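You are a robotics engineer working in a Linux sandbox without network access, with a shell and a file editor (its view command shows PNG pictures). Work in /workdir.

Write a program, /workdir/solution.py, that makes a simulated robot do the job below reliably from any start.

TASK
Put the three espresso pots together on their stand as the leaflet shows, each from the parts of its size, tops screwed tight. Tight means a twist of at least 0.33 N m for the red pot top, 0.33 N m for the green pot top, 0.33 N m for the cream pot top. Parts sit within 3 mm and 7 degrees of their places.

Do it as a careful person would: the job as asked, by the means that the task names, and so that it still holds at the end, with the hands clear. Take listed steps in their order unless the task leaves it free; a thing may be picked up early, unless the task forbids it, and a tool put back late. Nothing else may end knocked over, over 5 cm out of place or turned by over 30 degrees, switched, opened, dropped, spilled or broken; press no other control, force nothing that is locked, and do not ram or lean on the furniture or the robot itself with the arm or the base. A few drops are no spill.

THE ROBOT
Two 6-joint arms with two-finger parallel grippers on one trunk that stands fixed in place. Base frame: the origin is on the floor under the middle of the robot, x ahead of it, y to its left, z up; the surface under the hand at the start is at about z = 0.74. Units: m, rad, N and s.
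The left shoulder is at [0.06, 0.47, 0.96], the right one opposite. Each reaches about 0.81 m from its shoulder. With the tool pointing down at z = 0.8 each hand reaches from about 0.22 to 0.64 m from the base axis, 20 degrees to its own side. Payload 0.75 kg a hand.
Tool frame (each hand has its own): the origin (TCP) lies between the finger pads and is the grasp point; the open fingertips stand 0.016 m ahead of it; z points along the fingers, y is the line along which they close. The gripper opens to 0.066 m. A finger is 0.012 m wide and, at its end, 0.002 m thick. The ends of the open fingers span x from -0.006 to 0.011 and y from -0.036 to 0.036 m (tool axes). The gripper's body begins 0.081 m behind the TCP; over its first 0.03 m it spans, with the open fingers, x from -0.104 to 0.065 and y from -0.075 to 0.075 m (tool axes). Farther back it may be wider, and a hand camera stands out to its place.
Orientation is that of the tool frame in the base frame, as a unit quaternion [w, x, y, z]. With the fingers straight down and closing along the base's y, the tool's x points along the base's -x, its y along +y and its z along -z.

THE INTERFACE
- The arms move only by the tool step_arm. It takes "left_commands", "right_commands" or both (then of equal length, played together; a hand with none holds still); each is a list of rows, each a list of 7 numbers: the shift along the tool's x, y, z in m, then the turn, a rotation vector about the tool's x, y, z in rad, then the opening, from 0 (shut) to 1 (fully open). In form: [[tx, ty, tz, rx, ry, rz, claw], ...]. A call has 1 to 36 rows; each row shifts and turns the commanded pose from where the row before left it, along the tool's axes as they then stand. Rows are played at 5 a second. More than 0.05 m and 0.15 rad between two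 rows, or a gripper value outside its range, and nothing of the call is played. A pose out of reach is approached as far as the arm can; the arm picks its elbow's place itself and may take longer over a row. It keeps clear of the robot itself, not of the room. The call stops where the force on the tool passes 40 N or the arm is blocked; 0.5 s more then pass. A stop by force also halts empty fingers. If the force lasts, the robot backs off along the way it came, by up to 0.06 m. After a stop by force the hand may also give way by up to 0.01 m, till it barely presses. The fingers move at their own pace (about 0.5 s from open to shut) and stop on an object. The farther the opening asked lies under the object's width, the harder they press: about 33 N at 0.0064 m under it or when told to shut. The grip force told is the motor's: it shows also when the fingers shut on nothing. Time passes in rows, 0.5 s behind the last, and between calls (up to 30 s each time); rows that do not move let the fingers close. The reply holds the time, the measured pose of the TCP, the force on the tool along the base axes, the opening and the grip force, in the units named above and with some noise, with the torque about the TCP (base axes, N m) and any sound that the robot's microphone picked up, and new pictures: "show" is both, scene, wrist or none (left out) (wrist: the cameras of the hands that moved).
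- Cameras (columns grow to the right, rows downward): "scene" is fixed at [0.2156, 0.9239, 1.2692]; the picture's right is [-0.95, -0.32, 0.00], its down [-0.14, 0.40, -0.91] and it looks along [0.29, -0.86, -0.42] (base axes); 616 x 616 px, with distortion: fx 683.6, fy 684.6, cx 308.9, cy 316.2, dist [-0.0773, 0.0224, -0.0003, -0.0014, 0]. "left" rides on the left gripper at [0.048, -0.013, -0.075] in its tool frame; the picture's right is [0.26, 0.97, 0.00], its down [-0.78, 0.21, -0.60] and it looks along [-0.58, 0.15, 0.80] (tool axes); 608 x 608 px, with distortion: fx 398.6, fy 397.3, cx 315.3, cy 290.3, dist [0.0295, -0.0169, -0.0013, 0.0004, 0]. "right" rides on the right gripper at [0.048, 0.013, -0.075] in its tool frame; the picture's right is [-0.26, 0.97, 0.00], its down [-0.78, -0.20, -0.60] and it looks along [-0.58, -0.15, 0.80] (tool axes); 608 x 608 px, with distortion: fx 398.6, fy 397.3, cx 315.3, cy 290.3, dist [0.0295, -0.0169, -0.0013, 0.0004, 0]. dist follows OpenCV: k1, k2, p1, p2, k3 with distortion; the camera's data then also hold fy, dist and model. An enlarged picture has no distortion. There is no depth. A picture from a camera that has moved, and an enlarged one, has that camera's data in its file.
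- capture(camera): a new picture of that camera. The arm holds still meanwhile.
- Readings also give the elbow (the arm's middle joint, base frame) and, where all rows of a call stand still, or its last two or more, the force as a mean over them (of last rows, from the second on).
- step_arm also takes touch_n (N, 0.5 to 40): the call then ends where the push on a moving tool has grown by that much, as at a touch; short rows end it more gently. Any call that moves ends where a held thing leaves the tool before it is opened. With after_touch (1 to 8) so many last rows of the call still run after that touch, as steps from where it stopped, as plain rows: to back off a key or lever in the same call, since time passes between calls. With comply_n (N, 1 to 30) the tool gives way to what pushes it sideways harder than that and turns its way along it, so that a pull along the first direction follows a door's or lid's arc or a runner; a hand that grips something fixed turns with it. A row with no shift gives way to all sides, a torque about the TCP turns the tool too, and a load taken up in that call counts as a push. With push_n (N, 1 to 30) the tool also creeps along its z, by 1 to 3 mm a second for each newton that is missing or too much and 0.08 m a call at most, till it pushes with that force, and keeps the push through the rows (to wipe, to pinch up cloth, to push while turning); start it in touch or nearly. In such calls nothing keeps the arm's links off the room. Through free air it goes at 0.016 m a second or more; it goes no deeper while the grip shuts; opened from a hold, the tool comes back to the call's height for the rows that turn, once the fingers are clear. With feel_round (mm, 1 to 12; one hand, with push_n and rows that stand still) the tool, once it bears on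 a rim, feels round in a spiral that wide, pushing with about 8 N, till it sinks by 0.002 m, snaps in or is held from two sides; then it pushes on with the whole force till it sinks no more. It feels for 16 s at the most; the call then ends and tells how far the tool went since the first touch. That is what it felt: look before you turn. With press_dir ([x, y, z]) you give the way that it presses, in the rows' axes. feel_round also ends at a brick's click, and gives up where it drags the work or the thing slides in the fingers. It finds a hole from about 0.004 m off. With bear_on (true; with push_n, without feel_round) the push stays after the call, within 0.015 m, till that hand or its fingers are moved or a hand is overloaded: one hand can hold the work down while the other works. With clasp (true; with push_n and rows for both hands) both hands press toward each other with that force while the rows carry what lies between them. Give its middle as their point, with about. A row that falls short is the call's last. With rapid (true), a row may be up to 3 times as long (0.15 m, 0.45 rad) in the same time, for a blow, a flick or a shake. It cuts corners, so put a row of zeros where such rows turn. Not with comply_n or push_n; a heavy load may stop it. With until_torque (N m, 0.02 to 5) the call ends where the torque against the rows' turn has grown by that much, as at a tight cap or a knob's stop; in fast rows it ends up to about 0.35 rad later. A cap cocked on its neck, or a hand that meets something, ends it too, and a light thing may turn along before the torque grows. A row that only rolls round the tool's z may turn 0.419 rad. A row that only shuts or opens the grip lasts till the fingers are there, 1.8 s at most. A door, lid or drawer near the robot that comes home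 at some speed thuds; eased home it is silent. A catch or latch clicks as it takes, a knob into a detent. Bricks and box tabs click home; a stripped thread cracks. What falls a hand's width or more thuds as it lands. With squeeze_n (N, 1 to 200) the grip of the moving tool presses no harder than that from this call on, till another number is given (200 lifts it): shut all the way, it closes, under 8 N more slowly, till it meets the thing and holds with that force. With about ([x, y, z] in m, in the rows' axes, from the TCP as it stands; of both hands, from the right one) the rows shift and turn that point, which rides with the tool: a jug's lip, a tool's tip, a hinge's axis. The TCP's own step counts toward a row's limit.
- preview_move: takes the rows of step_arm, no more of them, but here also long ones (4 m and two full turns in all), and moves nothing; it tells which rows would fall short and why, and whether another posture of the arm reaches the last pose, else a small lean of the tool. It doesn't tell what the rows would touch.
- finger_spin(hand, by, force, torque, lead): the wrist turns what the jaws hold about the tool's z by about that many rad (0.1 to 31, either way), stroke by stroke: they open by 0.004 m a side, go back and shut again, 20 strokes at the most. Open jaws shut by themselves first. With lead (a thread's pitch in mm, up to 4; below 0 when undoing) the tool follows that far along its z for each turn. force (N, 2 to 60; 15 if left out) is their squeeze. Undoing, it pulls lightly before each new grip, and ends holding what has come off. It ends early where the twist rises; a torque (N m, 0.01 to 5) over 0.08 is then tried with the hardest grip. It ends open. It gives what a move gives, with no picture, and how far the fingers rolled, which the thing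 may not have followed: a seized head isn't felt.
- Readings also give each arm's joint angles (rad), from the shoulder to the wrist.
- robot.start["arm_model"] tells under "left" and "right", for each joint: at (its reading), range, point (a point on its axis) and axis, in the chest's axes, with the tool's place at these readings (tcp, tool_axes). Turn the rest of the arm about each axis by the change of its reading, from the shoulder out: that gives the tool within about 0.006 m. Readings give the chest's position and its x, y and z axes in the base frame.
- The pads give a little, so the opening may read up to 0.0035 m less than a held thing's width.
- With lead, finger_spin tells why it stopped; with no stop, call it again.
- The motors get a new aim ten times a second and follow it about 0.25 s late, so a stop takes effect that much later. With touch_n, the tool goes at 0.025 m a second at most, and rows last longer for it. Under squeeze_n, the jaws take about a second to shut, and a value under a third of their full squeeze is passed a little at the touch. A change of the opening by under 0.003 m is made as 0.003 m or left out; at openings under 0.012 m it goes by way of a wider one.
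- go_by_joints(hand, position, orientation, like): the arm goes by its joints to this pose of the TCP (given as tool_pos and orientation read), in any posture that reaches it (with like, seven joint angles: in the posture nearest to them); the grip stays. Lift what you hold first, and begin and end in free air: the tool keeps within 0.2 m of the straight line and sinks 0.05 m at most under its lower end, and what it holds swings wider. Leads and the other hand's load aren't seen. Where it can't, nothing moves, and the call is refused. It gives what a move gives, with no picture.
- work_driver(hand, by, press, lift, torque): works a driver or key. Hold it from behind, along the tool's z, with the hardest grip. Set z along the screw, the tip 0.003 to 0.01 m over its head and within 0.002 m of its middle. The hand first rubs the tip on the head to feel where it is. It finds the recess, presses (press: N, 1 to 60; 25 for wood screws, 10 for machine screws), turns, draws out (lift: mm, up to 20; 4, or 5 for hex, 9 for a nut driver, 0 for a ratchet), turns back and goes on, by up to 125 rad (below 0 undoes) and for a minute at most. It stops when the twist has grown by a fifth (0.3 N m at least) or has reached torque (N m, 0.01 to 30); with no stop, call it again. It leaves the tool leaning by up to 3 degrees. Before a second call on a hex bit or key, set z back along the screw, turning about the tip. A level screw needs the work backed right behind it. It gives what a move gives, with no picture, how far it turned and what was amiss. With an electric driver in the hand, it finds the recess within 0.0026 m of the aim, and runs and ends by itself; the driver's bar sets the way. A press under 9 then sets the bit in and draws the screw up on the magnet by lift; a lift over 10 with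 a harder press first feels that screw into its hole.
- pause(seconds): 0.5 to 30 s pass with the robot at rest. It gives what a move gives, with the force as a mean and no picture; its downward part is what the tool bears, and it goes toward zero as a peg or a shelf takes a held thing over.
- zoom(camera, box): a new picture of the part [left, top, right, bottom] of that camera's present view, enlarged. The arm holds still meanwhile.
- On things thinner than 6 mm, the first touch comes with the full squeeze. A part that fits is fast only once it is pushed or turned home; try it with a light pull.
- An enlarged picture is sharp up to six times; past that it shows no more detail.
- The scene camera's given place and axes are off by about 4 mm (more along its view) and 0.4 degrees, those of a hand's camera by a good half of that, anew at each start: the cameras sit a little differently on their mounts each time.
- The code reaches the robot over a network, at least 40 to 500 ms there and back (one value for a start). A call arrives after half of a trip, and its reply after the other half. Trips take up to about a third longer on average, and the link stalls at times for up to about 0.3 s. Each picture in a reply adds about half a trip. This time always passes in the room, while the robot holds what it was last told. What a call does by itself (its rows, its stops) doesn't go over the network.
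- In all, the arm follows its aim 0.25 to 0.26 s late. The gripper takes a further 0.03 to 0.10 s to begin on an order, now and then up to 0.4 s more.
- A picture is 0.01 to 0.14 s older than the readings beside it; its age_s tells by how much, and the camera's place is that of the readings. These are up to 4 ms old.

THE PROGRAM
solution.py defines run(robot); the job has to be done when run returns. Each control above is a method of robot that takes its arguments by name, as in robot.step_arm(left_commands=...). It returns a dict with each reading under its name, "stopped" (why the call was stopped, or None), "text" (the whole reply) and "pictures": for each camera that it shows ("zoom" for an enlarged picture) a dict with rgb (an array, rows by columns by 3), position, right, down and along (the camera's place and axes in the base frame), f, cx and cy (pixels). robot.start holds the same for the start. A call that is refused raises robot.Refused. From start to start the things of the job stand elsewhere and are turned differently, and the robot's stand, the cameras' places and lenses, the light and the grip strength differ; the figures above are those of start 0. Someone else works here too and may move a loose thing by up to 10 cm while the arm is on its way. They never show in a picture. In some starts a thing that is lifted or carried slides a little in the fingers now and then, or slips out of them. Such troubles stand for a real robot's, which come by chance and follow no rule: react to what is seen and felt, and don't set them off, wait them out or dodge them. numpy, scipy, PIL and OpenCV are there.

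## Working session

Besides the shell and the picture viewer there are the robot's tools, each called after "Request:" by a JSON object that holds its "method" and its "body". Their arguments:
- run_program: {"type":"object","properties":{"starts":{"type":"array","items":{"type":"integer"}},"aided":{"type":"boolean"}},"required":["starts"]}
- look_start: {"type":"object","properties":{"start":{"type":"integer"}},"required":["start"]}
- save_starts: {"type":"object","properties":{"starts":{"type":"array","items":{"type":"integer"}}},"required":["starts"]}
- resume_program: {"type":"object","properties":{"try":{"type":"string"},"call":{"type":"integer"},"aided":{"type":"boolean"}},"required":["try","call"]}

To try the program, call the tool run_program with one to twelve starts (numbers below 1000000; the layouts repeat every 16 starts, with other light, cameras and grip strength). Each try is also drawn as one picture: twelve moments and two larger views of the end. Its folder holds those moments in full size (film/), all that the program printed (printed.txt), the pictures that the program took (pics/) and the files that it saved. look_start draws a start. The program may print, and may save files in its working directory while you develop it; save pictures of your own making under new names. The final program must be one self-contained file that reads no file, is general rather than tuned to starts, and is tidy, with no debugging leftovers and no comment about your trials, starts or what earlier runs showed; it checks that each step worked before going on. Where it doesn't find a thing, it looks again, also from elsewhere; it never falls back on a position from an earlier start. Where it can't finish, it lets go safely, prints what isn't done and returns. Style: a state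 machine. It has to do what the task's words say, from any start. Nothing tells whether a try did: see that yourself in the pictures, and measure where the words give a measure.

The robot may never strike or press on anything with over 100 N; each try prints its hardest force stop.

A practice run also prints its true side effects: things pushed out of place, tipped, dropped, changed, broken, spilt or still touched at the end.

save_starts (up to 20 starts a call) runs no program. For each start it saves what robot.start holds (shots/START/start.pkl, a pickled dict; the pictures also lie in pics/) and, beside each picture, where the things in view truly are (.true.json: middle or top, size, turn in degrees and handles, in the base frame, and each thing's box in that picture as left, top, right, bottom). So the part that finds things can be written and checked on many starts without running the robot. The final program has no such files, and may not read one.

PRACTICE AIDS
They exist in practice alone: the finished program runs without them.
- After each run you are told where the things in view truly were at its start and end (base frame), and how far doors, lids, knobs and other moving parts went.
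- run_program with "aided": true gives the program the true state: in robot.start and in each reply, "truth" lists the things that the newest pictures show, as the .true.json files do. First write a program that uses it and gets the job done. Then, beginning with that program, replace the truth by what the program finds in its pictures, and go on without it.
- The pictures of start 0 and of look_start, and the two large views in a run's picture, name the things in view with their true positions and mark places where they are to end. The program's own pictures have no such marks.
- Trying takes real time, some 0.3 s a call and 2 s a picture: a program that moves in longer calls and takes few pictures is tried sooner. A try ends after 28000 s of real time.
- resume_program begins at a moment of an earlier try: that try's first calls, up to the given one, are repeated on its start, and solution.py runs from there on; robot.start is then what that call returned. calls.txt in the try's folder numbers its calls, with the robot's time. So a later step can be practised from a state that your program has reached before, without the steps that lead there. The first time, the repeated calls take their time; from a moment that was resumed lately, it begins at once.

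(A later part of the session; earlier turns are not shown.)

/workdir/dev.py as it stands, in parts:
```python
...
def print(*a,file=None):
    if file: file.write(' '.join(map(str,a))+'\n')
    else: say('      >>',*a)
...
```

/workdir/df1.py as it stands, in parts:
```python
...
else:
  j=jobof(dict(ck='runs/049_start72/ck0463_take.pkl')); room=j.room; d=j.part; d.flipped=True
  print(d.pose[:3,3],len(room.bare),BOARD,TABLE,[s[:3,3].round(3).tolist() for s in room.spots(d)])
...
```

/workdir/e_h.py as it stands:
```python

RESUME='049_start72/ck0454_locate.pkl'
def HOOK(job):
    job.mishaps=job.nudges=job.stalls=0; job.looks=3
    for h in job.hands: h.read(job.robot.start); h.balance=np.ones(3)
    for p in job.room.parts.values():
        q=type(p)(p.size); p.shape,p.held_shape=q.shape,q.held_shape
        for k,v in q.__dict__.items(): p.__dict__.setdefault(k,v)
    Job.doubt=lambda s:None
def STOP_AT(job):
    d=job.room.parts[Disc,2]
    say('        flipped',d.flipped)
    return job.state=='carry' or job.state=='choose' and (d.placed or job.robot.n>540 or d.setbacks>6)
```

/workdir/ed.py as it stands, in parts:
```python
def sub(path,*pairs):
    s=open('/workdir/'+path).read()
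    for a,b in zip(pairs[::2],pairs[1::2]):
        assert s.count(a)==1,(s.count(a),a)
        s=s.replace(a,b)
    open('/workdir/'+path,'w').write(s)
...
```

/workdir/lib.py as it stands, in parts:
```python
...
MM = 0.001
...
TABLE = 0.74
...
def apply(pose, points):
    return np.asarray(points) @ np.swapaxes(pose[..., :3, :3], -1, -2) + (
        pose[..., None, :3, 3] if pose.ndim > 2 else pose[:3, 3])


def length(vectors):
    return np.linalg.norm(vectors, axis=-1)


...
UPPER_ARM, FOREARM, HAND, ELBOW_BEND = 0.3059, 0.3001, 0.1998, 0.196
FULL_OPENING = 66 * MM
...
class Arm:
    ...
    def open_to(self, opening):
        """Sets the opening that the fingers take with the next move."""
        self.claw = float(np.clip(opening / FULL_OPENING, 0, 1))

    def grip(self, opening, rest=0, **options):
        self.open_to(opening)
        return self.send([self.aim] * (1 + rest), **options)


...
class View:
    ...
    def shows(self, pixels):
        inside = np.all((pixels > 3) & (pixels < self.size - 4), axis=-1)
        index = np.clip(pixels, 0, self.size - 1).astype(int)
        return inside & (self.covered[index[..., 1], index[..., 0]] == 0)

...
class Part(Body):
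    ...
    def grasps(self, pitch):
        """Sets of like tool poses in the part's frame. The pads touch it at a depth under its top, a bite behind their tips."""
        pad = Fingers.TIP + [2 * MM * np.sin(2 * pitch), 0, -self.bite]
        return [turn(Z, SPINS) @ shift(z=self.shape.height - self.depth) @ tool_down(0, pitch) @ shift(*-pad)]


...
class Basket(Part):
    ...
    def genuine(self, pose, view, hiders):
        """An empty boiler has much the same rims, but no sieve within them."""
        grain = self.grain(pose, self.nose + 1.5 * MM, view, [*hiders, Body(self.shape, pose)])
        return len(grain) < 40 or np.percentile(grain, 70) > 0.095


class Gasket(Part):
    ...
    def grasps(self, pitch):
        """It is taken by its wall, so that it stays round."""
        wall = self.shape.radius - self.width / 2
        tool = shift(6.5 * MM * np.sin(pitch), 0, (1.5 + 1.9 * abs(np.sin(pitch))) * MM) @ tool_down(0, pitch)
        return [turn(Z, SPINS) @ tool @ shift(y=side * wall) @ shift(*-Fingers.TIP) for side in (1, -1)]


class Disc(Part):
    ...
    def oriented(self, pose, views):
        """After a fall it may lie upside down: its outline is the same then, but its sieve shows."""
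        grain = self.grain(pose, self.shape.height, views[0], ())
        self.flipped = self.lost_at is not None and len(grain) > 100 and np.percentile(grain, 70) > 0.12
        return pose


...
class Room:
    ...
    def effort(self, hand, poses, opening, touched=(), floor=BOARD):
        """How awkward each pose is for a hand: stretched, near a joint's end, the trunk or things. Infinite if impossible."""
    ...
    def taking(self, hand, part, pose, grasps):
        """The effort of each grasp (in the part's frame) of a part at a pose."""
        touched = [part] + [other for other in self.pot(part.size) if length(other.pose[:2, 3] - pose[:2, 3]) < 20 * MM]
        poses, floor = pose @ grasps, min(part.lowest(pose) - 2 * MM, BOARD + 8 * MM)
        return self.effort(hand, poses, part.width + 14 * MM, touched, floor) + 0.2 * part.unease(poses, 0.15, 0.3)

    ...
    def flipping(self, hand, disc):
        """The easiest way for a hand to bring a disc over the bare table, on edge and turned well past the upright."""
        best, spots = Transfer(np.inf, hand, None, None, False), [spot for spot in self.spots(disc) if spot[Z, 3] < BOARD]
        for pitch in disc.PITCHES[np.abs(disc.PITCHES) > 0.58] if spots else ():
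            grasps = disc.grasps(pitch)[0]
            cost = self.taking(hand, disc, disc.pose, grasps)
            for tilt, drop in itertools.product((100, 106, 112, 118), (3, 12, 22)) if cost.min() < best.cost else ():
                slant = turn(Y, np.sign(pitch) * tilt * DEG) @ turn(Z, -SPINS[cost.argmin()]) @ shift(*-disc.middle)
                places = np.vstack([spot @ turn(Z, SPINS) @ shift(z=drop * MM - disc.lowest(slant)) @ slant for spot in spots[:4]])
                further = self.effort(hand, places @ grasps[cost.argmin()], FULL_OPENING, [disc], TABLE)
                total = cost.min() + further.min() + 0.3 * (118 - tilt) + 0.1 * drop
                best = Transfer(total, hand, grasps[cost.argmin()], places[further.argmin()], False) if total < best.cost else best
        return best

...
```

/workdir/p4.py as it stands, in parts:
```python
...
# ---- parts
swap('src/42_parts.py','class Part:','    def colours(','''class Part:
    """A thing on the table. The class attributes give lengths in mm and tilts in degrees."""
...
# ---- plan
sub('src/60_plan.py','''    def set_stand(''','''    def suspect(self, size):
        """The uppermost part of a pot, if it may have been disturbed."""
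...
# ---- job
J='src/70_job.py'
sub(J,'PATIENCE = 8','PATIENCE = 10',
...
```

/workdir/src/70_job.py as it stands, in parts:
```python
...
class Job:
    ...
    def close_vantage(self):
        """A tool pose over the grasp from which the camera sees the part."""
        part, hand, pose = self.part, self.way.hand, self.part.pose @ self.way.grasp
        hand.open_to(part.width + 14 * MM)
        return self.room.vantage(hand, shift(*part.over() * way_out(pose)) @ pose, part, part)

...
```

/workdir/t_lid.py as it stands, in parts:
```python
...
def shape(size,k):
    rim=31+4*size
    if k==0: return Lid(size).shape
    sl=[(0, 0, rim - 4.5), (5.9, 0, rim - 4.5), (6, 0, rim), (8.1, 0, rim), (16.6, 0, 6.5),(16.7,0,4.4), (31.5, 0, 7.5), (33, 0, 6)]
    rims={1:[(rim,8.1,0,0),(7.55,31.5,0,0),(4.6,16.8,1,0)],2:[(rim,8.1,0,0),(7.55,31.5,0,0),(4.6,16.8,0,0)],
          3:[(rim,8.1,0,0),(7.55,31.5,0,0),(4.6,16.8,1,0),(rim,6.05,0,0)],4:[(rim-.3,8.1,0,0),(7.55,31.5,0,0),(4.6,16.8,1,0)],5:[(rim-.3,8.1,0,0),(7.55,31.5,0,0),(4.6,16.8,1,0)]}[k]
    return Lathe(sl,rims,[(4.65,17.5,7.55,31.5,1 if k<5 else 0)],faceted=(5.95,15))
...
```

```bash
cd /workdir; python3 - <<'E'
import json
for l in map(json.loads,open('runs/065_start72/log.jsonl')):
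    if 463<l['n']<513 and l['call']!='capture':
        s='left' if 'left_commands' in l['kw'] else 'right'
        print(l['n'],l['call'],s[0],l['kw'].get(s+'_commands'),l.get(s+'_tool_pos'),l.get(s+'_orientation'),l.get(s+'_joint angles'),l.get(s+'_force'),l.get(s+'_opening'),l.get('text'))
E
sed -n 1,186p src/20_arm.py | grep -n "fell short" -B32 -A6; python3 fo.py 065_start72 467 475 478 504
```

```text
464 step_arm r 19 [0.3039, -0.4794, 1.0289] [0.009, -0.004, 0.999, -0.039] [0.026, -0.386, 0.0, 2.065, -0.08, 1.447, 0.026] [1.5, 0.2, 3.8] 0.066 None
465 step_arm l 33 [0.3221, -0.0387, 0.8268] [0.098, 0.917, -0.157, 0.355] [1.272, 0.677, 0.0, 1.555, -1.047, 0.625, -1.414] [-2.6, 11.5, 3.0] 0.066 None
466 go_by_joints r None [0.3027, -0.4795, 1.0265] [0.004, -0.004, 0.999, -0.039] [0.026, -0.384, 0.0, 2.072, -0.08, 1.449, 0.026] [-1.5, 0.6, 1.9] 0.066 None
467 zoom r None None None None None None None
468 step_arm l 6 [0.327, -0.0427, 0.823] [0.098, 0.918, -0.154, 0.353] [1.265, 0.698, 0.0, 1.524, -1.031, 0.625, -1.431] [-4.4, 13.8, 2.5] 0.066 None
469 go_by_joints r None [0.3022, -0.4796, 1.026] [0.004, -0.004, 0.999, -0.039] [0.026, -0.384, 0.0, 2.072, -0.08, 1.449, 0.026] [-0.8, 0.3, 1.6] 0.066 None
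470 pause r None [0.3022, -0.4796, 1.0259] [0.004, -0.004, 0.999, -0.04] [0.026, -0.384, 0.0, 2.073, -0.08, 1.449, 0.026] [-1.9, -0.6, 1.1] 0.066 None
471 go_by_joints r None [0.3021, -0.4796, 1.0258] [0.004, -0.004, 0.999, -0.04] [0.026, -0.382, 0.0, 2.073, -0.08, 1.449, 0.026] [-1.8, 0.2, 0.7] 0.066 None
472 step_arm l 1 [0.3271, -0.0429, 0.8232] [0.099, 0.917, -0.153, 0.354] [1.265, 0.7, 0.0, 1.524, -1.035, 0.627, -1.424] [-0.1, 0.9, -1.5] 0.066 None
473 step_arm l 4 [0.3276, -0.0413, 0.8563] [0.099, 0.917, -0.152, 0.355] [1.265, 0.632, 0.0, 1.52, -0.962, 0.665, -1.517] [-1.2, 3.3, -7.6] 0.066 None
474 step_arm l 23 [0.3176, -0.0201, 0.9304] [0.003, 0.501, 0.865, 0.021] [1.101, 0.805, 0.0, 0.749, -0.038, 1.607, 0.047] [-12.9, 22.5, -6.3] 0.066 None
475 zoom r None None None None None None None
476 step_arm l 25 [0.3274, -0.0187, 0.8293] [0.104, 0.921, -0.127, 0.352] [1.251, 0.63, 0.0, 1.635, -1.087, 0.604, -1.318] [0.9, -4.0, 3.2] 0.066 None
477 go_by_joints r None [0.3021, -0.4799, 1.025] [0.002, -0.004, 0.999, -0.04] [0.024, -0.382, 0.0, 2.073, -0.08, 1.449, 0.026] [-0.7, 0.5, 0.0] 0.066 None
478 zoom r None None None None None None None
479 step_arm l 6 [0.3433, -0.0578, 0.7749] [0.074, 0.922, -0.165, 0.343] [1.244, 0.867, 0.0, 1.363, -0.984, 0.639, -1.515] [-3.9, 15.0, 4.3] 0.066 None
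480 step_arm l 1 [0.3436, -0.0584, 0.7729] [0.073, 0.921, -0.168, 0.343] [1.244, 0.873, 0.0, 1.358, -0.983, 0.639, -1.522] [-4.7, 10.1, 5.1] 0.066 None
481 step_arm l 4 [0.3434, -0.0588, 0.7665] [0.075, 0.921, -0.166, 0.346] [1.246, 0.888, 0.0, 1.356, -1.009, 0.632, -1.487] [-4.8, 13.1, 10.0] 0.0656 None
482 step_arm l 1 [0.3435, -0.0605, 0.7664] [0.078, 0.918, -0.169, 0.349] [1.246, 0.89, 0.0, 1.354, -1.026, 0.627, -1.478] [-2.8, 6.4, 12.6] 0.0658 None
483 step_arm l 1 [0.3436, -0.0606, 0.7663] [0.078, 0.918, -0.17, 0.349] [1.246, 0.892, 0.0, 1.354, -1.025, 0.625, -1.48] [-3.7, 13.5, 12.9] 0.0658 None
484 step_arm l 1 [0.3439, -0.0607, 0.7667] [0.078, 0.919, -0.167, 0.349] [1.246, 0.892, 0.0, 1.353, -1.023, 0.628, -1.478] [-0.3, 0.6, -1.1] 0.066 None
485 step_arm l 1 [0.344, -0.0614, 0.7669] [0.079, 0.919, -0.166, 0.349] [1.246, 0.892, 0.0, 1.353, -1.025, 0.627, -1.475] [2.1, -4.2, 0.0] 0.0588 None
486 step_arm l 4 [0.3447, -0.0633, 0.7856] [0.082, 0.918, -0.166, 0.352] [1.246, 0.855, 0.0, 1.356, -0.998, 0.639, -1.51] [-1.9, 5.2, 1.1] 0.0321 ['stopped in row 3 (left hand): the held thing left the tool; the commanded pose is now the measured one']
487 pause r None [0.3021, -0.48, 1.0248] [0.001, -0.004, 0.999, -0.04] [0.024, -0.38, 0.0, 2.073, -0.08, 1.449, 0.026] [-0.1, 0.3, -0.7] 0.066 None
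488 go_by_joints r None [0.3021, -0.48, 1.0247] [0.001, -0.004, 0.999, -0.04] [0.024, -0.38, 0.0, 2.073, -0.08, 1.449, 0.026] [-0.9, -0.2, 0.2] 0.066 None
489 step_arm l 4 [0.3446, -0.0638, 0.8178] [0.084, 0.918, -0.163, 0.352] [1.248, 0.791, 0.0, 1.358, -0.935, 0.675, -1.585] [3.9, -9.3, -6.4] 0.0007 None
490 step_arm l 28 [0.333, 0.009, 0.9672] [-0.022, 0.278, 0.96, 0.016] [1.033, 0.749, 0.0, 0.73, 0.007, 1.717, 0.469] [-13.4, 23.1, -6.6] 0.066 None
492 step_arm l 15 [0.311, 0.4699, 1.0318] [0.021, 0.004, 1.0, 0.018] [0.031, -0.379, 0.0, 2.047, -0.037, 1.433, 0.026] [9.4, -1.1, 6.0] 0.066 None
493 step_arm r 14 [0.3719, -0.0876, 0.9693] [-0.094, -0.236, 0.966, -0.057] [0.878, 0.691, 0.0, 0.843, 0.019, 1.827, 0.403] [-14.3, -17.5, -6.3] 0.066 None
495 step_arm r 6 [0.2599, -0.069, 0.9717] [-0.085, -0.305, 0.947, -0.057] [1.091, 0.475, 0.0, 1.204, 0.038, 1.667, 0.468] [8.9, 16.0, 2.9] 0.066 None
497 step_arm r 24 [0.3123, -0.0669, 0.8243] [-0.044, 0.906, -0.258, 0.334] [1.278, 0.585, 0.0, 1.709, -0.88, 0.951, -0.738] [1.0, 3.7, 3.7] 0.066 None
498 go_by_joints r None [0.3122, -0.0667, 0.8238] [-0.044, 0.906, -0.256, 0.334] [1.278, 0.585, 0.0, 1.71, -0.881, 0.948, -0.74] [0.9, 3.4, -0.8] 0.066 None
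499 pause r None [0.312, -0.0668, 0.8238] [-0.044, 0.906, -0.257, 0.333] [1.278, 0.585, 0.0, 1.71, -0.88, 0.948, -0.74] [0.5, 2.1, -2.5] 0.066 None
500 go_by_joints r None [0.312, -0.0667, 0.8239] [-0.045, 0.907, -0.257, 0.332] [1.278, 0.585, 0.0, 1.71, -0.88, 0.948, -0.74] [-0.7, 2.2, -1.3] 0.066 None
501 step_arm r 1 [0.312, -0.0667, 0.8239] [-0.045, 0.907, -0.257, 0.332] [1.278, 0.585, 0.0, 1.71, -0.88, 0.948, -0.74] [0.1, 1.5, -0.8] 0.066 None
502 step_arm r 4 [0.3095, -0.071, 0.8537] [-0.046, 0.906, -0.258, 0.333] [1.281, 0.51, 0.0, 1.724, -0.85, 0.988, -0.789] [4.1, 11.5, -5.6] 0.066 None
503 step_arm r 16 [0.3309, -0.0534, 0.9359] [-0.06, -0.46, 0.882, -0.075] [1.021, 0.674, 0.0, 0.983, -0.066, 1.667, 0.059] [-11.6, -17.4, -3.3] 0.066 None
504 zoom r None None None None None None None
505 step_arm r 22 [0.3121, -0.0491, 0.8328] [-0.051, 0.926, -0.106, 0.359] [1.297, 0.565, 0.0, 1.742, -1.004, 0.871, -0.925] [0.9, 5.7, 1.6] 0.066 None
506 go_by_joints r None [0.3118, -0.0487, 0.8324] [-0.052, 0.926, -0.104, 0.359] [1.297, 0.565, 0.0, 1.742, -1.005, 0.867, -0.925] [0.1, 1.8, -1.6] 0.066 None
507 pause r None [0.3118, -0.0486, 0.8324] [-0.053, 0.926, -0.104, 0.358] [1.297, 0.565, 0.0, 1.742, -1.005, 0.867, -0.925] [0.7, 1.8, -1.1] 0.066 None
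508 go_by_joints r None [0.3118, -0.0486, 0.8324] [-0.053, 0.926, -0.104, 0.358] [1.297, 0.565, 0.0, 1.742, -1.005, 0.867, -0.925] [0.2, 2.3, -0.8] 0.066 None
509 step_arm r 1 [0.3118, -0.0486, 0.8325] [-0.052, 0.926, -0.105, 0.358] [1.297, 0.565, 0.0, 1.742, -1.005, 0.867, -0.925] [0.7, 1.9, -0.9] 0.066 None
510 step_arm r 4 [0.3115, -0.053, 0.8627] [-0.053, 0.926, -0.106, 0.36] [1.295, 0.49, 0.0, 1.751, -0.963, 0.906, -0.991] [3.2, 8.8, -6.8] 0.066 None
511 step_arm r 10 [0.2832, -0.0949, 0.8343] [-0.106, 0.923, 0.153, 0.337] [1.25, 0.33, 0.0, 2.173, -1.421, 0.492, -0.963] [0.3, 3.6, 4.2] 0.066 None
512 go_by_joints r None [0.2829, -0.0949, 0.8341] [-0.106, 0.923, 0.151, 0.337] [1.25, 0.33, 0.0, 2.173, -1.421, 0.492, -0.958] [1.7, 0.5, -2.9] 0.066 None
99-        lag[1] += SHOULDER_LAG_PER_LEVER[int(rising[1])] * self.levers(q)[1]
100-        return lag
101-
102-    def at_ease(self):
103-        """The command that keeps the arm where it is without a push."""
104-        return self.q + (self.lag(self.q, np.ones(6, bool)) + self.lag(self.q, np.zeros(6, bool))) / 2
105-
106-    def rows(self, aims, claw):
107-        """Rows for step_arm that take the commanded pose through these joint vectors."""
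108-        rows = []
109-        poses = self.frames(np.vstack([self.aim, aims]))[5]
110-        for last, pose in zip(poses, poses[1:]):
111-            step = between(last, pose)
112-            count = int(max(length(step[:3]) / 0.049, length(step[3:]) / 0.148)) + 1
113-            for k in range(count):
114-                axes = nudged(last, step * k / count)[:3, :3]
115-                rows.append([*(step[:3] @ axes / count), *(step[3:] @ axes / count), claw])
116-        self.aim = np.array(aims[-1])
117-        return np.array(rows).tolist()
118-
119-    def send(self, aims, **options):
120-        rows = self.rows(aims, self.claw)
121-        for first in range(0, len(rows), 36):
122-            command = {self.side + "_commands": rows[first:first + 36]}
123-            reply = self.read(self.robot.step_arm(**command, **options))
124-            self.lately = aims[max(length(aims - self.q).argmin() - 3, 0)]
125-            if reply["stopped"]:
126-                self.aim, self.trim, self.rising[1] = self.q.copy(), np.zeros(6), True
127-                raise Trouble(f"the {self.side} arm was stopped: {reply['stopped']}")
128-            if "hand out of reach" in reply["text"]:
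129-                self.synchronise()
130-                if first + 36 < len(rows) or length(self.aim - aims[-1]) > 0.2:
131:                    raise Trouble(f"the {self.side} arm fell short of its aim")
132-        return reply
133-
134-    def synchronise(self):
135-        """Makes the commanded pose known again by sending the arm to where it already is."""
136-        self.aim = self.at_ease()
137-        pose = self.frames(self.aim)[5]
```

View /workdir/v/a.png

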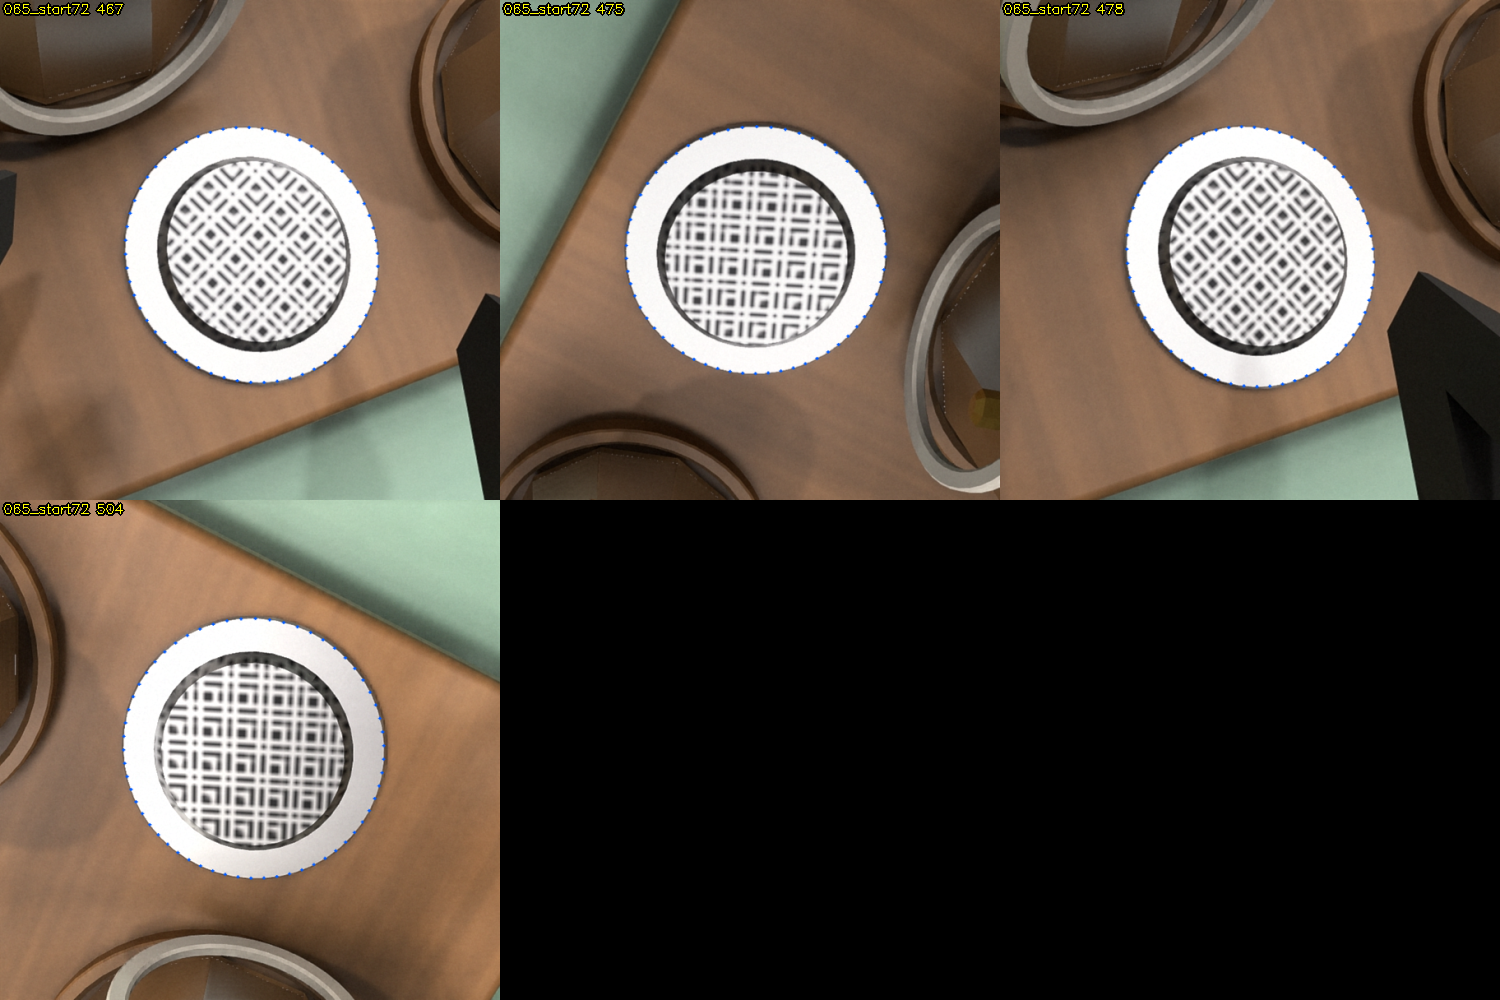

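```bash
cd /workdir; python3 - <<'E'
from ed import *
sub('src/42_parts.py','''        """After a fall it may lie upside down: its outline is the same then, but its sieve shows."""''','''        """After a fall it may lie upside down. Its outline is the same then, but its raised sieve shows and takes the grip."""''',
'''np.percentile(grain, 70) > 0.12
''','''np.percentile(grain, 70) > 0.09
        self.width, self.depth = 2 * self.shape.slices[0 if self.flipped else -1, 2], (-2.3 if self.flipped else 0.5) * MM
''')
sub('src/60_plan.py','''            cost = self.taking(hand, disc, disc.pose, grasps)
''','''            wrists = apply(disc.pose @ grasps, [[0, 0, -HAND]])[:, 0, :2]
            cost = self.taking(hand, disc, disc.pose, grasps) + np.interp(length(wrists), (0.2, 0.3), (6, 0))
''','self.effort(hand, places @ grasps[cost.argmin()], FULL_OPENING, [disc], TABLE)','self.effort(hand, places @ grasps[cost.argmin()], disc.width + 9 * MM, [disc], TABLE)')
E
./build.sh >/dev/null; python3 -c "
from lib import *
print(Disc(2).shape.slices, Disc(2).width, HAND)"; sed -i 's/d.flipped=True/d.flipped=True; d.width=0.046; d.depth=-0.0023/' df1.py; timeout 200 python3 df1.py r;  ./build.sh dev.py e_h.py
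```

```text
[[0.     0.     0.023 ]
 [0.0029 0.     0.023 ]
 [0.003  0.     0.0305]
 [0.004  0.     0.0305]] 0.061 0.1998
[ 0.36  -0.043  0.751] 42 0.748 0.74 [[0.345, -0.009, 0.752], [0.515, 0.036, 0.752], [0.465, -0.13, 0.752], [0.63, 0.0, 0.74], [0.61, 0.08, 0.74], [0.65, -0.14, 0.74], [0.45, 0.48, 0.74], [0.53, 0.48, 0.74]]
left 7.9 1s pitch 0.95 tilt 106 low 0.012 [0.451 0.477 0.782] [ 0.24 -0.75 -0.62]
right 8.2 0s pitch -0.7 tilt 112 low 0.022 [ 0.652 -0.138  0.792] [ 0.56  0.77 -0.31]
left inf 0s
right 6.0 0s pitch -0.7 tilt 112 low 0.022 [ 0.652 -0.138  0.792] [ 0.56  0.77 -0.31]
left 5.8 0s pitch -0.7 tilt 112 low 0.022 [0.451 0.478 0.792] [ 0.29 -0.9  -0.31]
right inf 0s
```

Request:
{"method": "resume_program", "body": {"try": "049_start72", "call": 454, "aided": true}}

```text
start 72: the program ran to its end; ended at 966 s after 66 calls; force stops 0; side effects: none; picture: runs/066_start72/film.png
truly, at the start (base frame, m): pot stand middle [0.453, -0.057, 0.749], turned 14.0 degrees; small pot boiler middle [0.474, 0.209, 0.773], turned -35.0 degrees; small coffee basket middle [0.638, -0.228, 0.754], turned 85.0 degrees; small gasket middle [0.408, -0.36, 0.757], turned -90.0 degrees; small filter disc middle [0.328, -0.448, 0.757], turned -90.0 degrees; red pot lid middle [0.49, -0.272, 0.764], turned -90.0 degrees; medium pot boiler middle [0.607, 0.255, 0.777], turned -124.0 degrees; medium coffee basket middle [0.642, -0.33, 0.756], turned 114.0 degrees; medium gasket middle [0.408, -0.448, 0.757], turned -90.0 degrees; medium filter disc middle [0.328, -0.272, 0.757], turned -90.0 degrees; green pot lid middle [0.464, -0.56, 0.756], turned 68.0 degrees; large pot boiler middle [0.319, 0.142, 0.781], turned -88.0 degrees; large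 coffee basket middle [0.746, -0.402, 0.771], turned -141.0 degrees; large gasket middle [0.408, -0.272, 0.757], turned -90.0 degrees; large filter disc middle [0.328, -0.36, 0.757], turned -90.0 degrees; cream pot lid middle [0.49, -0.36, 0.764], turned -90.0 degrees
truly, at the end (base frame, m): pot stand middle [0.453, -0.057, 0.749], turned 14.0 degrees; small pot boiler middle [0.397, -0.13, 0.777], turned -128.0 degrees; small coffee basket middle [0.397, -0.13, 0.783], turned 30.0 degrees; small gasket middle [0.398, -0.13, 0.805], turned -67.0 degrees; small filter disc middle [0.397, -0.129, 0.806], turned -48.0 degrees; red pot lid middle [0.491, -0.27, 0.764], turned -90.0 degrees; medium pot boiler middle [0.532, -0.092, 0.781], turned 138.0 degrees; medium coffee basket middle [0.532, -0.092, 0.787], turned -177.0 degrees; medium gasket middle [0.531, -0.092, 0.813], turned -120.0 degrees; medium filter disc middle [0.532, -0.092, 0.814], turned -148.0 degrees; green pot lid middle [0.464, -0.56, 0.756], turned 68.0 degrees; large pot boiler middle [0.441, -0.005, 0.785], turned -57.0 degrees; large coffee basket middle [0.441, -0.005, 0.791], turned -124.0 degrees; large gasket middle [0.404, -0.017, 0.788], turned -58.0 degrees; large filter disc middle [0.367, -0.047, 0.754], turned -134.0 degrees; cream pot lid middle [0.49, -0.358, 0.764], turned -90.0 degrees
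```

```bash
cd /workdir; cat runs/066_start72/dev.txt | cut -c1-220 | head -150; python3 - <<'E'
import json
last=None
for l in map(json.loads,open('runs/066_start72/log.jsonl')):
    t=[(x['centre'],x.get('tilt')) for x in l.get('truth',[]) or [] if x['name']=='large filter disc']
    if t!=last or l.get('text'): print(l['n'],l['call'],l.get('right_tool_pos'),l.get('left_tool_pos'),l.get('stopped'),t,l.get('text'))
    last=t
E
```

```text
        flipped False
454   locate
        flipped True
        flipped True
461 == approach large disc left cost 8.01 final False pitch 0.70 at [360.2, -44.3, 748.6]
      >> In state approach: the left arm fell short of its aim
      !! recover None open 59.0
        flipped True
464   recover
        flipped True
        flipped True
468 == approach large disc left cost 8.10 final False pitch 0.70 at [360.2, -44.3, 748.6]
      examined 470 large disc n60 sup 0.85 [-0.2, -0.4, -0.1] tilt 0.2
        flipped True
470   align
      flat_fit 472 large disc n60 sup 0.84 [-0.5, 1.8, 0.0] tilt 0.2
        flipped True
472   take
      unsettled 476 481 [-1.3, 1.7, -2.4, -2.0, -5.3, -5.0]
      >> In state take: the fingers did not close on the large disc as they should
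      !! recover None open 58.8
        flipped True
482   recover
        flipped True
        flipped True
486 == approach large disc left cost 8.26 final False pitch 0.95 at [359.5, -42.8, 748.5]
      examined 488 large disc n60 sup 0.85 [1.8, -3.2, 0.0] tilt 0.2
        flipped True
488   align
      >> In state align: the left arm fell short of its aim
      !! recover None open 59.0
        flipped True
490   recover
        flipped True
        flipped True
494 == approach large disc left cost 8.18 final False pitch 0.70 at [361.3, -46.0, 748.5]
      examined 496 large disc n60 sup 0.85 [-0.0, -0.1, -0.1] tilt 0.2
        flipped True
496   align
      >> In state align: the left arm fell short of its aim
      !! recover None open 59.7
        flipped True
498   recover
        flipped True
        flipped True
502 == approach large disc left cost 8.30 final False pitch 0.95 at [361.3, -46.1, 748.4]
      examined 504 large disc n60 sup 0.85 [-0.1, 0.0, -0.2] tilt 0.2
        flipped True
504   align
      flat_fit 506 large disc n60 sup 0.82 [-0.7, 1.1, 0.2] tilt 0.2
        flipped True
506   take
      unsettled 509 515 [-1.3, 0.2, -2.5, -15.0, -10.4, -20.4]
      >> In state take: the fingers did not close on the large disc as they should
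      !! recover None open 58.8
        flipped True
516   recover
        flipped True
455 step_arm [0.302, -0.48, 1.0299] [0.3885, 0.0421, 0.9635] None [([0.365, -0.047, 0.754], 180)] None
478 step_arm [0.3033, -0.4797, 1.0271] [0.343, -0.0454, 0.7609] None [([0.365, -0.048, 0.754], 180)] None
479 step_arm [0.3033, -0.4797, 1.0271] [0.3453, -0.0449, 0.7613] None [([0.367, -0.046, 0.754], 180)] None
480 step_arm [0.3032, -0.4795, 1.0275] [0.3442, -0.0458, 0.7612] None [([0.366, -0.047, 0.754], 180)] None
481 step_arm [0.3032, -0.4795, 1.0275] [0.3441, -0.0458, 0.7613] None [([0.366, -0.048, 0.754], 180)] None
483 pause [0.3032, -0.4795, 1.0276] [0.3437, -0.0462, 0.7616] None [([0.366, -0.048, 0.755], 180)] None
485 step_arm [0.3032, -0.4795, 1.0277] [0.3432, -0.0467, 0.7619] None [([0.366, -0.048, 0.754], 180)] None
516 step_arm [0.3029, -0.4794, 1.0285] [0.3446, -0.0471, 0.7619] None [([0.367, -0.047, 0.754], 180)] None
```

```bash
cd /workdir; grep -n "14 \* MM" src/6*.py src/7*.py; python3 - <<'E'
from ed import *
sub('src/42_parts.py','(-2.3 if self.flipped else 0.5) * MM','(-3.2 if self.flipped else 0.5) * MM')
sub('src/70_job.py','hand.open_to(part.width + 14 * MM)','hand.open_to(part.width + (7 if part.flipped else 14) * MM)')
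E
sed -i 's/d.setbacks>6/d.setbacks>9/; s/job.robot.n>540/job.robot.n>560/' e_h.py; ./build.sh dev.py e_h.py
```

```text
src/60_plan.py:91:        return self.effort(hand, poses, part.width + 14 * MM, touched, floor) + 0.2 * part.unease(poses, 0.15, 0.3)
src/70_job.py:202:        opening = max(self.span - 19 * MM, 14 * MM)
src/70_job.py:398:        hand.open_to(part.width + 14 * MM)
```

Request:
{"method": "resume_program", "body": {"try": "049_start72", "call": 454, "aided": true}}

```text
start 72: the program ran to its end; ended at 1043 s after 106 calls; force stops 0; side effects: none; picture: runs/067_start72/film.png
truly, at the start (base frame, m): pot stand middle [0.453, -0.057, 0.749], turned 14.0 degrees; small pot boiler middle [0.474, 0.209, 0.773], turned -35.0 degrees; small coffee basket middle [0.638, -0.228, 0.754], turned 85.0 degrees; small gasket middle [0.408, -0.36, 0.757], turned -90.0 degrees; small filter disc middle [0.328, -0.448, 0.757], turned -90.0 degrees; red pot lid middle [0.49, -0.272, 0.764], turned -90.0 degrees; medium pot boiler middle [0.607, 0.255, 0.777], turned -124.0 degrees; medium coffee basket middle [0.642, -0.33, 0.756], turned 114.0 degrees; medium gasket middle [0.408, -0.448, 0.757], turned -90.0 degrees; medium filter disc middle [0.328, -0.272, 0.757], turned -90.0 degrees; green pot lid middle [0.464, -0.56, 0.756], turned 68.0 degrees; large pot boiler middle [0.319, 0.142, 0.781], turned -88.0 degrees; large coffee basket middle [0.746, -0.402, 0.771], turned -141.0 degrees; large gasket middle [0.408, -0.272, 0.757], turned -90.0 degrees; large filter disc middle [0.328, -0.36, 0.757], turned -90.0 degrees; cream pot lid middle [0.49, -0.36, 0.764], turned -90.0 degrees
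truly, at the end (base frame, m): pot stand middle [0.453, -0.057, 0.749], turned 14.0 degrees; small pot boiler middle [0.397, -0.13, 0.777], turned -128.0 degrees; small coffee basket middle [0.397, -0.13, 0.783], turned 30.0 degrees; small gasket middle [0.398, -0.13, 0.805], turned -67.0 degrees; small filter disc middle [0.397, -0.129, 0.806], turned -48.0 degrees; red pot lid middle [0.491, -0.27, 0.764], turned -90.0 degrees; medium pot boiler middle [0.532, -0.092, 0.781], turned 138.0 degrees; medium coffee basket middle [0.532, -0.092, 0.787], turned -177.0 degrees; medium gasket middle [0.531, -0.092, 0.813], turned -120.0 degrees; medium filter disc middle [0.532, -0.092, 0.814], turned -148.0 degrees; green pot lid middle [0.464, -0.56, 0.756], turned 68.0 degrees; large pot boiler middle [0.441, -0.005, 0.785], turned -57.0 degrees; large coffee basket middle [0.441, -0.005, 0.791], turned -124.0 degrees; large gasket middle [0.407, -0.032, 0.782], turned -57.0 degrees; large filter disc middle [0.367, -0.044, 0.754], turned -143.0 degrees; cream pot lid middle [0.49, -0.358, 0.764], turned -90.0 degrees
```

```bash
cd /workdir; cat runs/067_start72/dev.txt | grep -v "flipped" | cut -c1-220 | head -150; python3 - <<'E'
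import json
last=None
for l in map(json.loads,open('runs/067_start72/log.jsonl')):
    t=[(x['centre'],x.get('tilt')) for x in l.get('truth',[]) or [] if x['name']=='large filter disc']
    if t!=last or l.get('text'): print(l['n'],l['call'],l.get('right_tool_pos'),l.get('left_tool_pos'),l.get('stopped'),t,l.get('text'))
    last=t
E
```

```text
454   locate
461 == approach large disc left cost 8.02 final False pitch 0.70 at [359.9, -44.3, 748.6]
      >> In state approach: the left arm fell short of its aim
      !! recover None open 54.2
464   recover
468 == approach large disc left cost 8.09 final False pitch 0.95 at [359.9, -44.3, 748.6]
      examined 470 large disc n60 sup 0.85 [0.5, -0.4, -0.5] tilt 0.2
470   align
      flat_fit 472 large disc n60 sup 0.81 [-1.1, 1.6, 0.2] tilt 0.2
472   take
      unsettled 475 480 [-0.6, 1.5, -3.0, -14.4, -12.9, 2.7]
      >> In state take: the fingers did not close on the large disc as they should
      !! recover None open 0.0
482   recover
486 == approach large disc left cost 8.24 final False pitch 0.95 at [359.3, -43.2, 748.3]
      examined 488 large disc n60 sup 0.85 [1.1, -1.0, -0.2] tilt 0.2
488   align
      >> In state align: the left arm fell short of its aim
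      !! recover None open 53.0
490   recover
494 == approach large disc left cost 8.21 final False pitch 0.70 at [360.4, -44.1, 748.1]
      examined 496 large disc n60 sup 0.85 [0.4, -0.2, 0.3] tilt 0.3
496   align
      flat_fit 498 large disc n60 sup 0.82 [-1.0, 1.2, 0.2] tilt 0.2
498   take
      unsettled 502 507 [-1.2, 1.8, -2.9, 4.0, -0.5, -14.9]
      >> In state take: the left arm was stopped: stopped in row 1 (left hand): the held thing left the tool; the commanded pose is now the measured one
      !! recover stopped in row 1 (left hand): the held thing left the tool; the commanded pose is now the measured one open 4.8
509   recover
513 == approach large disc left cost 8.36 final False pitch 0.70 at [359.9, -43.1, 748.5]
      >> In state approach: the left arm fell short of its aim
      !! recover None open 53.0
515   recover
519 == approach large disc left cost 8.29 final False pitch 0.70 at [359.9, -43.1, 748.5]
      examined 521 large disc n60 sup 0.85 [0.9, -0.6, -0.4] tilt 0.2
521   align
      >> In state align: the left arm fell short of its aim
      !! recover None open 54.7
523   recover
527 == approach large disc left cost 8.37 final False pitch 0.70 at [360.7, -43.7, 748.1]
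      examined 529 large disc n49 sup 0.82 [-1.8, 0.5, 0.5] tilt 0.4
529   take
      unsettled 531 535 [-1.6, 2.3, -3.2, 1.3, -5.1, 4.5]
      >> In state take: the fingers did not close on the large disc as they should
      !! recover None open 0.0
537   recover
541 == approach large disc left cost 8.52 final False pitch 0.95 at [358.9, -43.1, 748.6]
      examined 543 large disc n60 sup 0.85 [1.5, -1.0, -0.8] tilt 0.2
543   align
      flat_fit 545 large disc n60 sup 0.76 [-0.5, 0.8, 0.6] tilt 0.2
545   take
      unsettled 550 554 [-1.5, 0.5, -3.0, -1.0, -1.4, -8.7]
      >> In state take: the fingers did not close on the large disc as they should
      !! recover None open 4.6
556   recover
455 step_arm [0.302, -0.48, 1.0299] [0.3885, 0.0421, 0.9635] None [([0.365, -0.047, 0.754], 180)] None
481 step_arm [0.3037, -0.4797, 1.0276] [0.3425, -0.0481, 0.7653] stopped in row 1 (left hand): the held thing left the tool; the commanded pose is now the measured one [([0.365, -0.046, 0.754], 180)] ['stopped in row 1 (left hand): the held thing left the tool; the commanded pose is now the measured one']
508 step_arm [0.3034, -0.4794, 1.0275] [0.3422, -0.0488, 0.7652] stopped in row 1 (left hand): the held thing left the tool; the commanded pose is now the measured one [([0.365, -0.046, 0.754], 180)] ['stopped in row 1 (left hand): the held thing left the tool; the commanded pose is now the measured one']
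509 step_arm [0.3034, -0.4794, 1.0275] [0.343, -0.0485, 0.7653] stopped in row 1 (left hand): the held thing left the tool; the commanded pose is now the measured one [([0.365, -0.046, 0.754], 180)] ['stopped in row 1 (left hand): the held thing left the tool; the commanded pose is now the measured one']
536 step_arm [0.3034, -0.4793, 1.0273] [0.3443, -0.0564, 0.771] stopped in row 1 (left hand): the held thing left the tool; the commanded pose is now the measured one [([0.365, -0.046, 0.754], 180)] ['stopped in row 1 (left hand): the held thing left the tool; the commanded pose is now the measured one']
555 step_arm [0.3034, -0.4793, 1.0273] [0.3435, -0.0467, 0.7651] stopped in row 1 (left hand): the held thing left the tool; the commanded pose is now the measured one [([0.367, -0.044, 0.754], 180)] ['stopped in row 1 (left hand): the held thing left the tool; the commanded pose is now the measured one']
```

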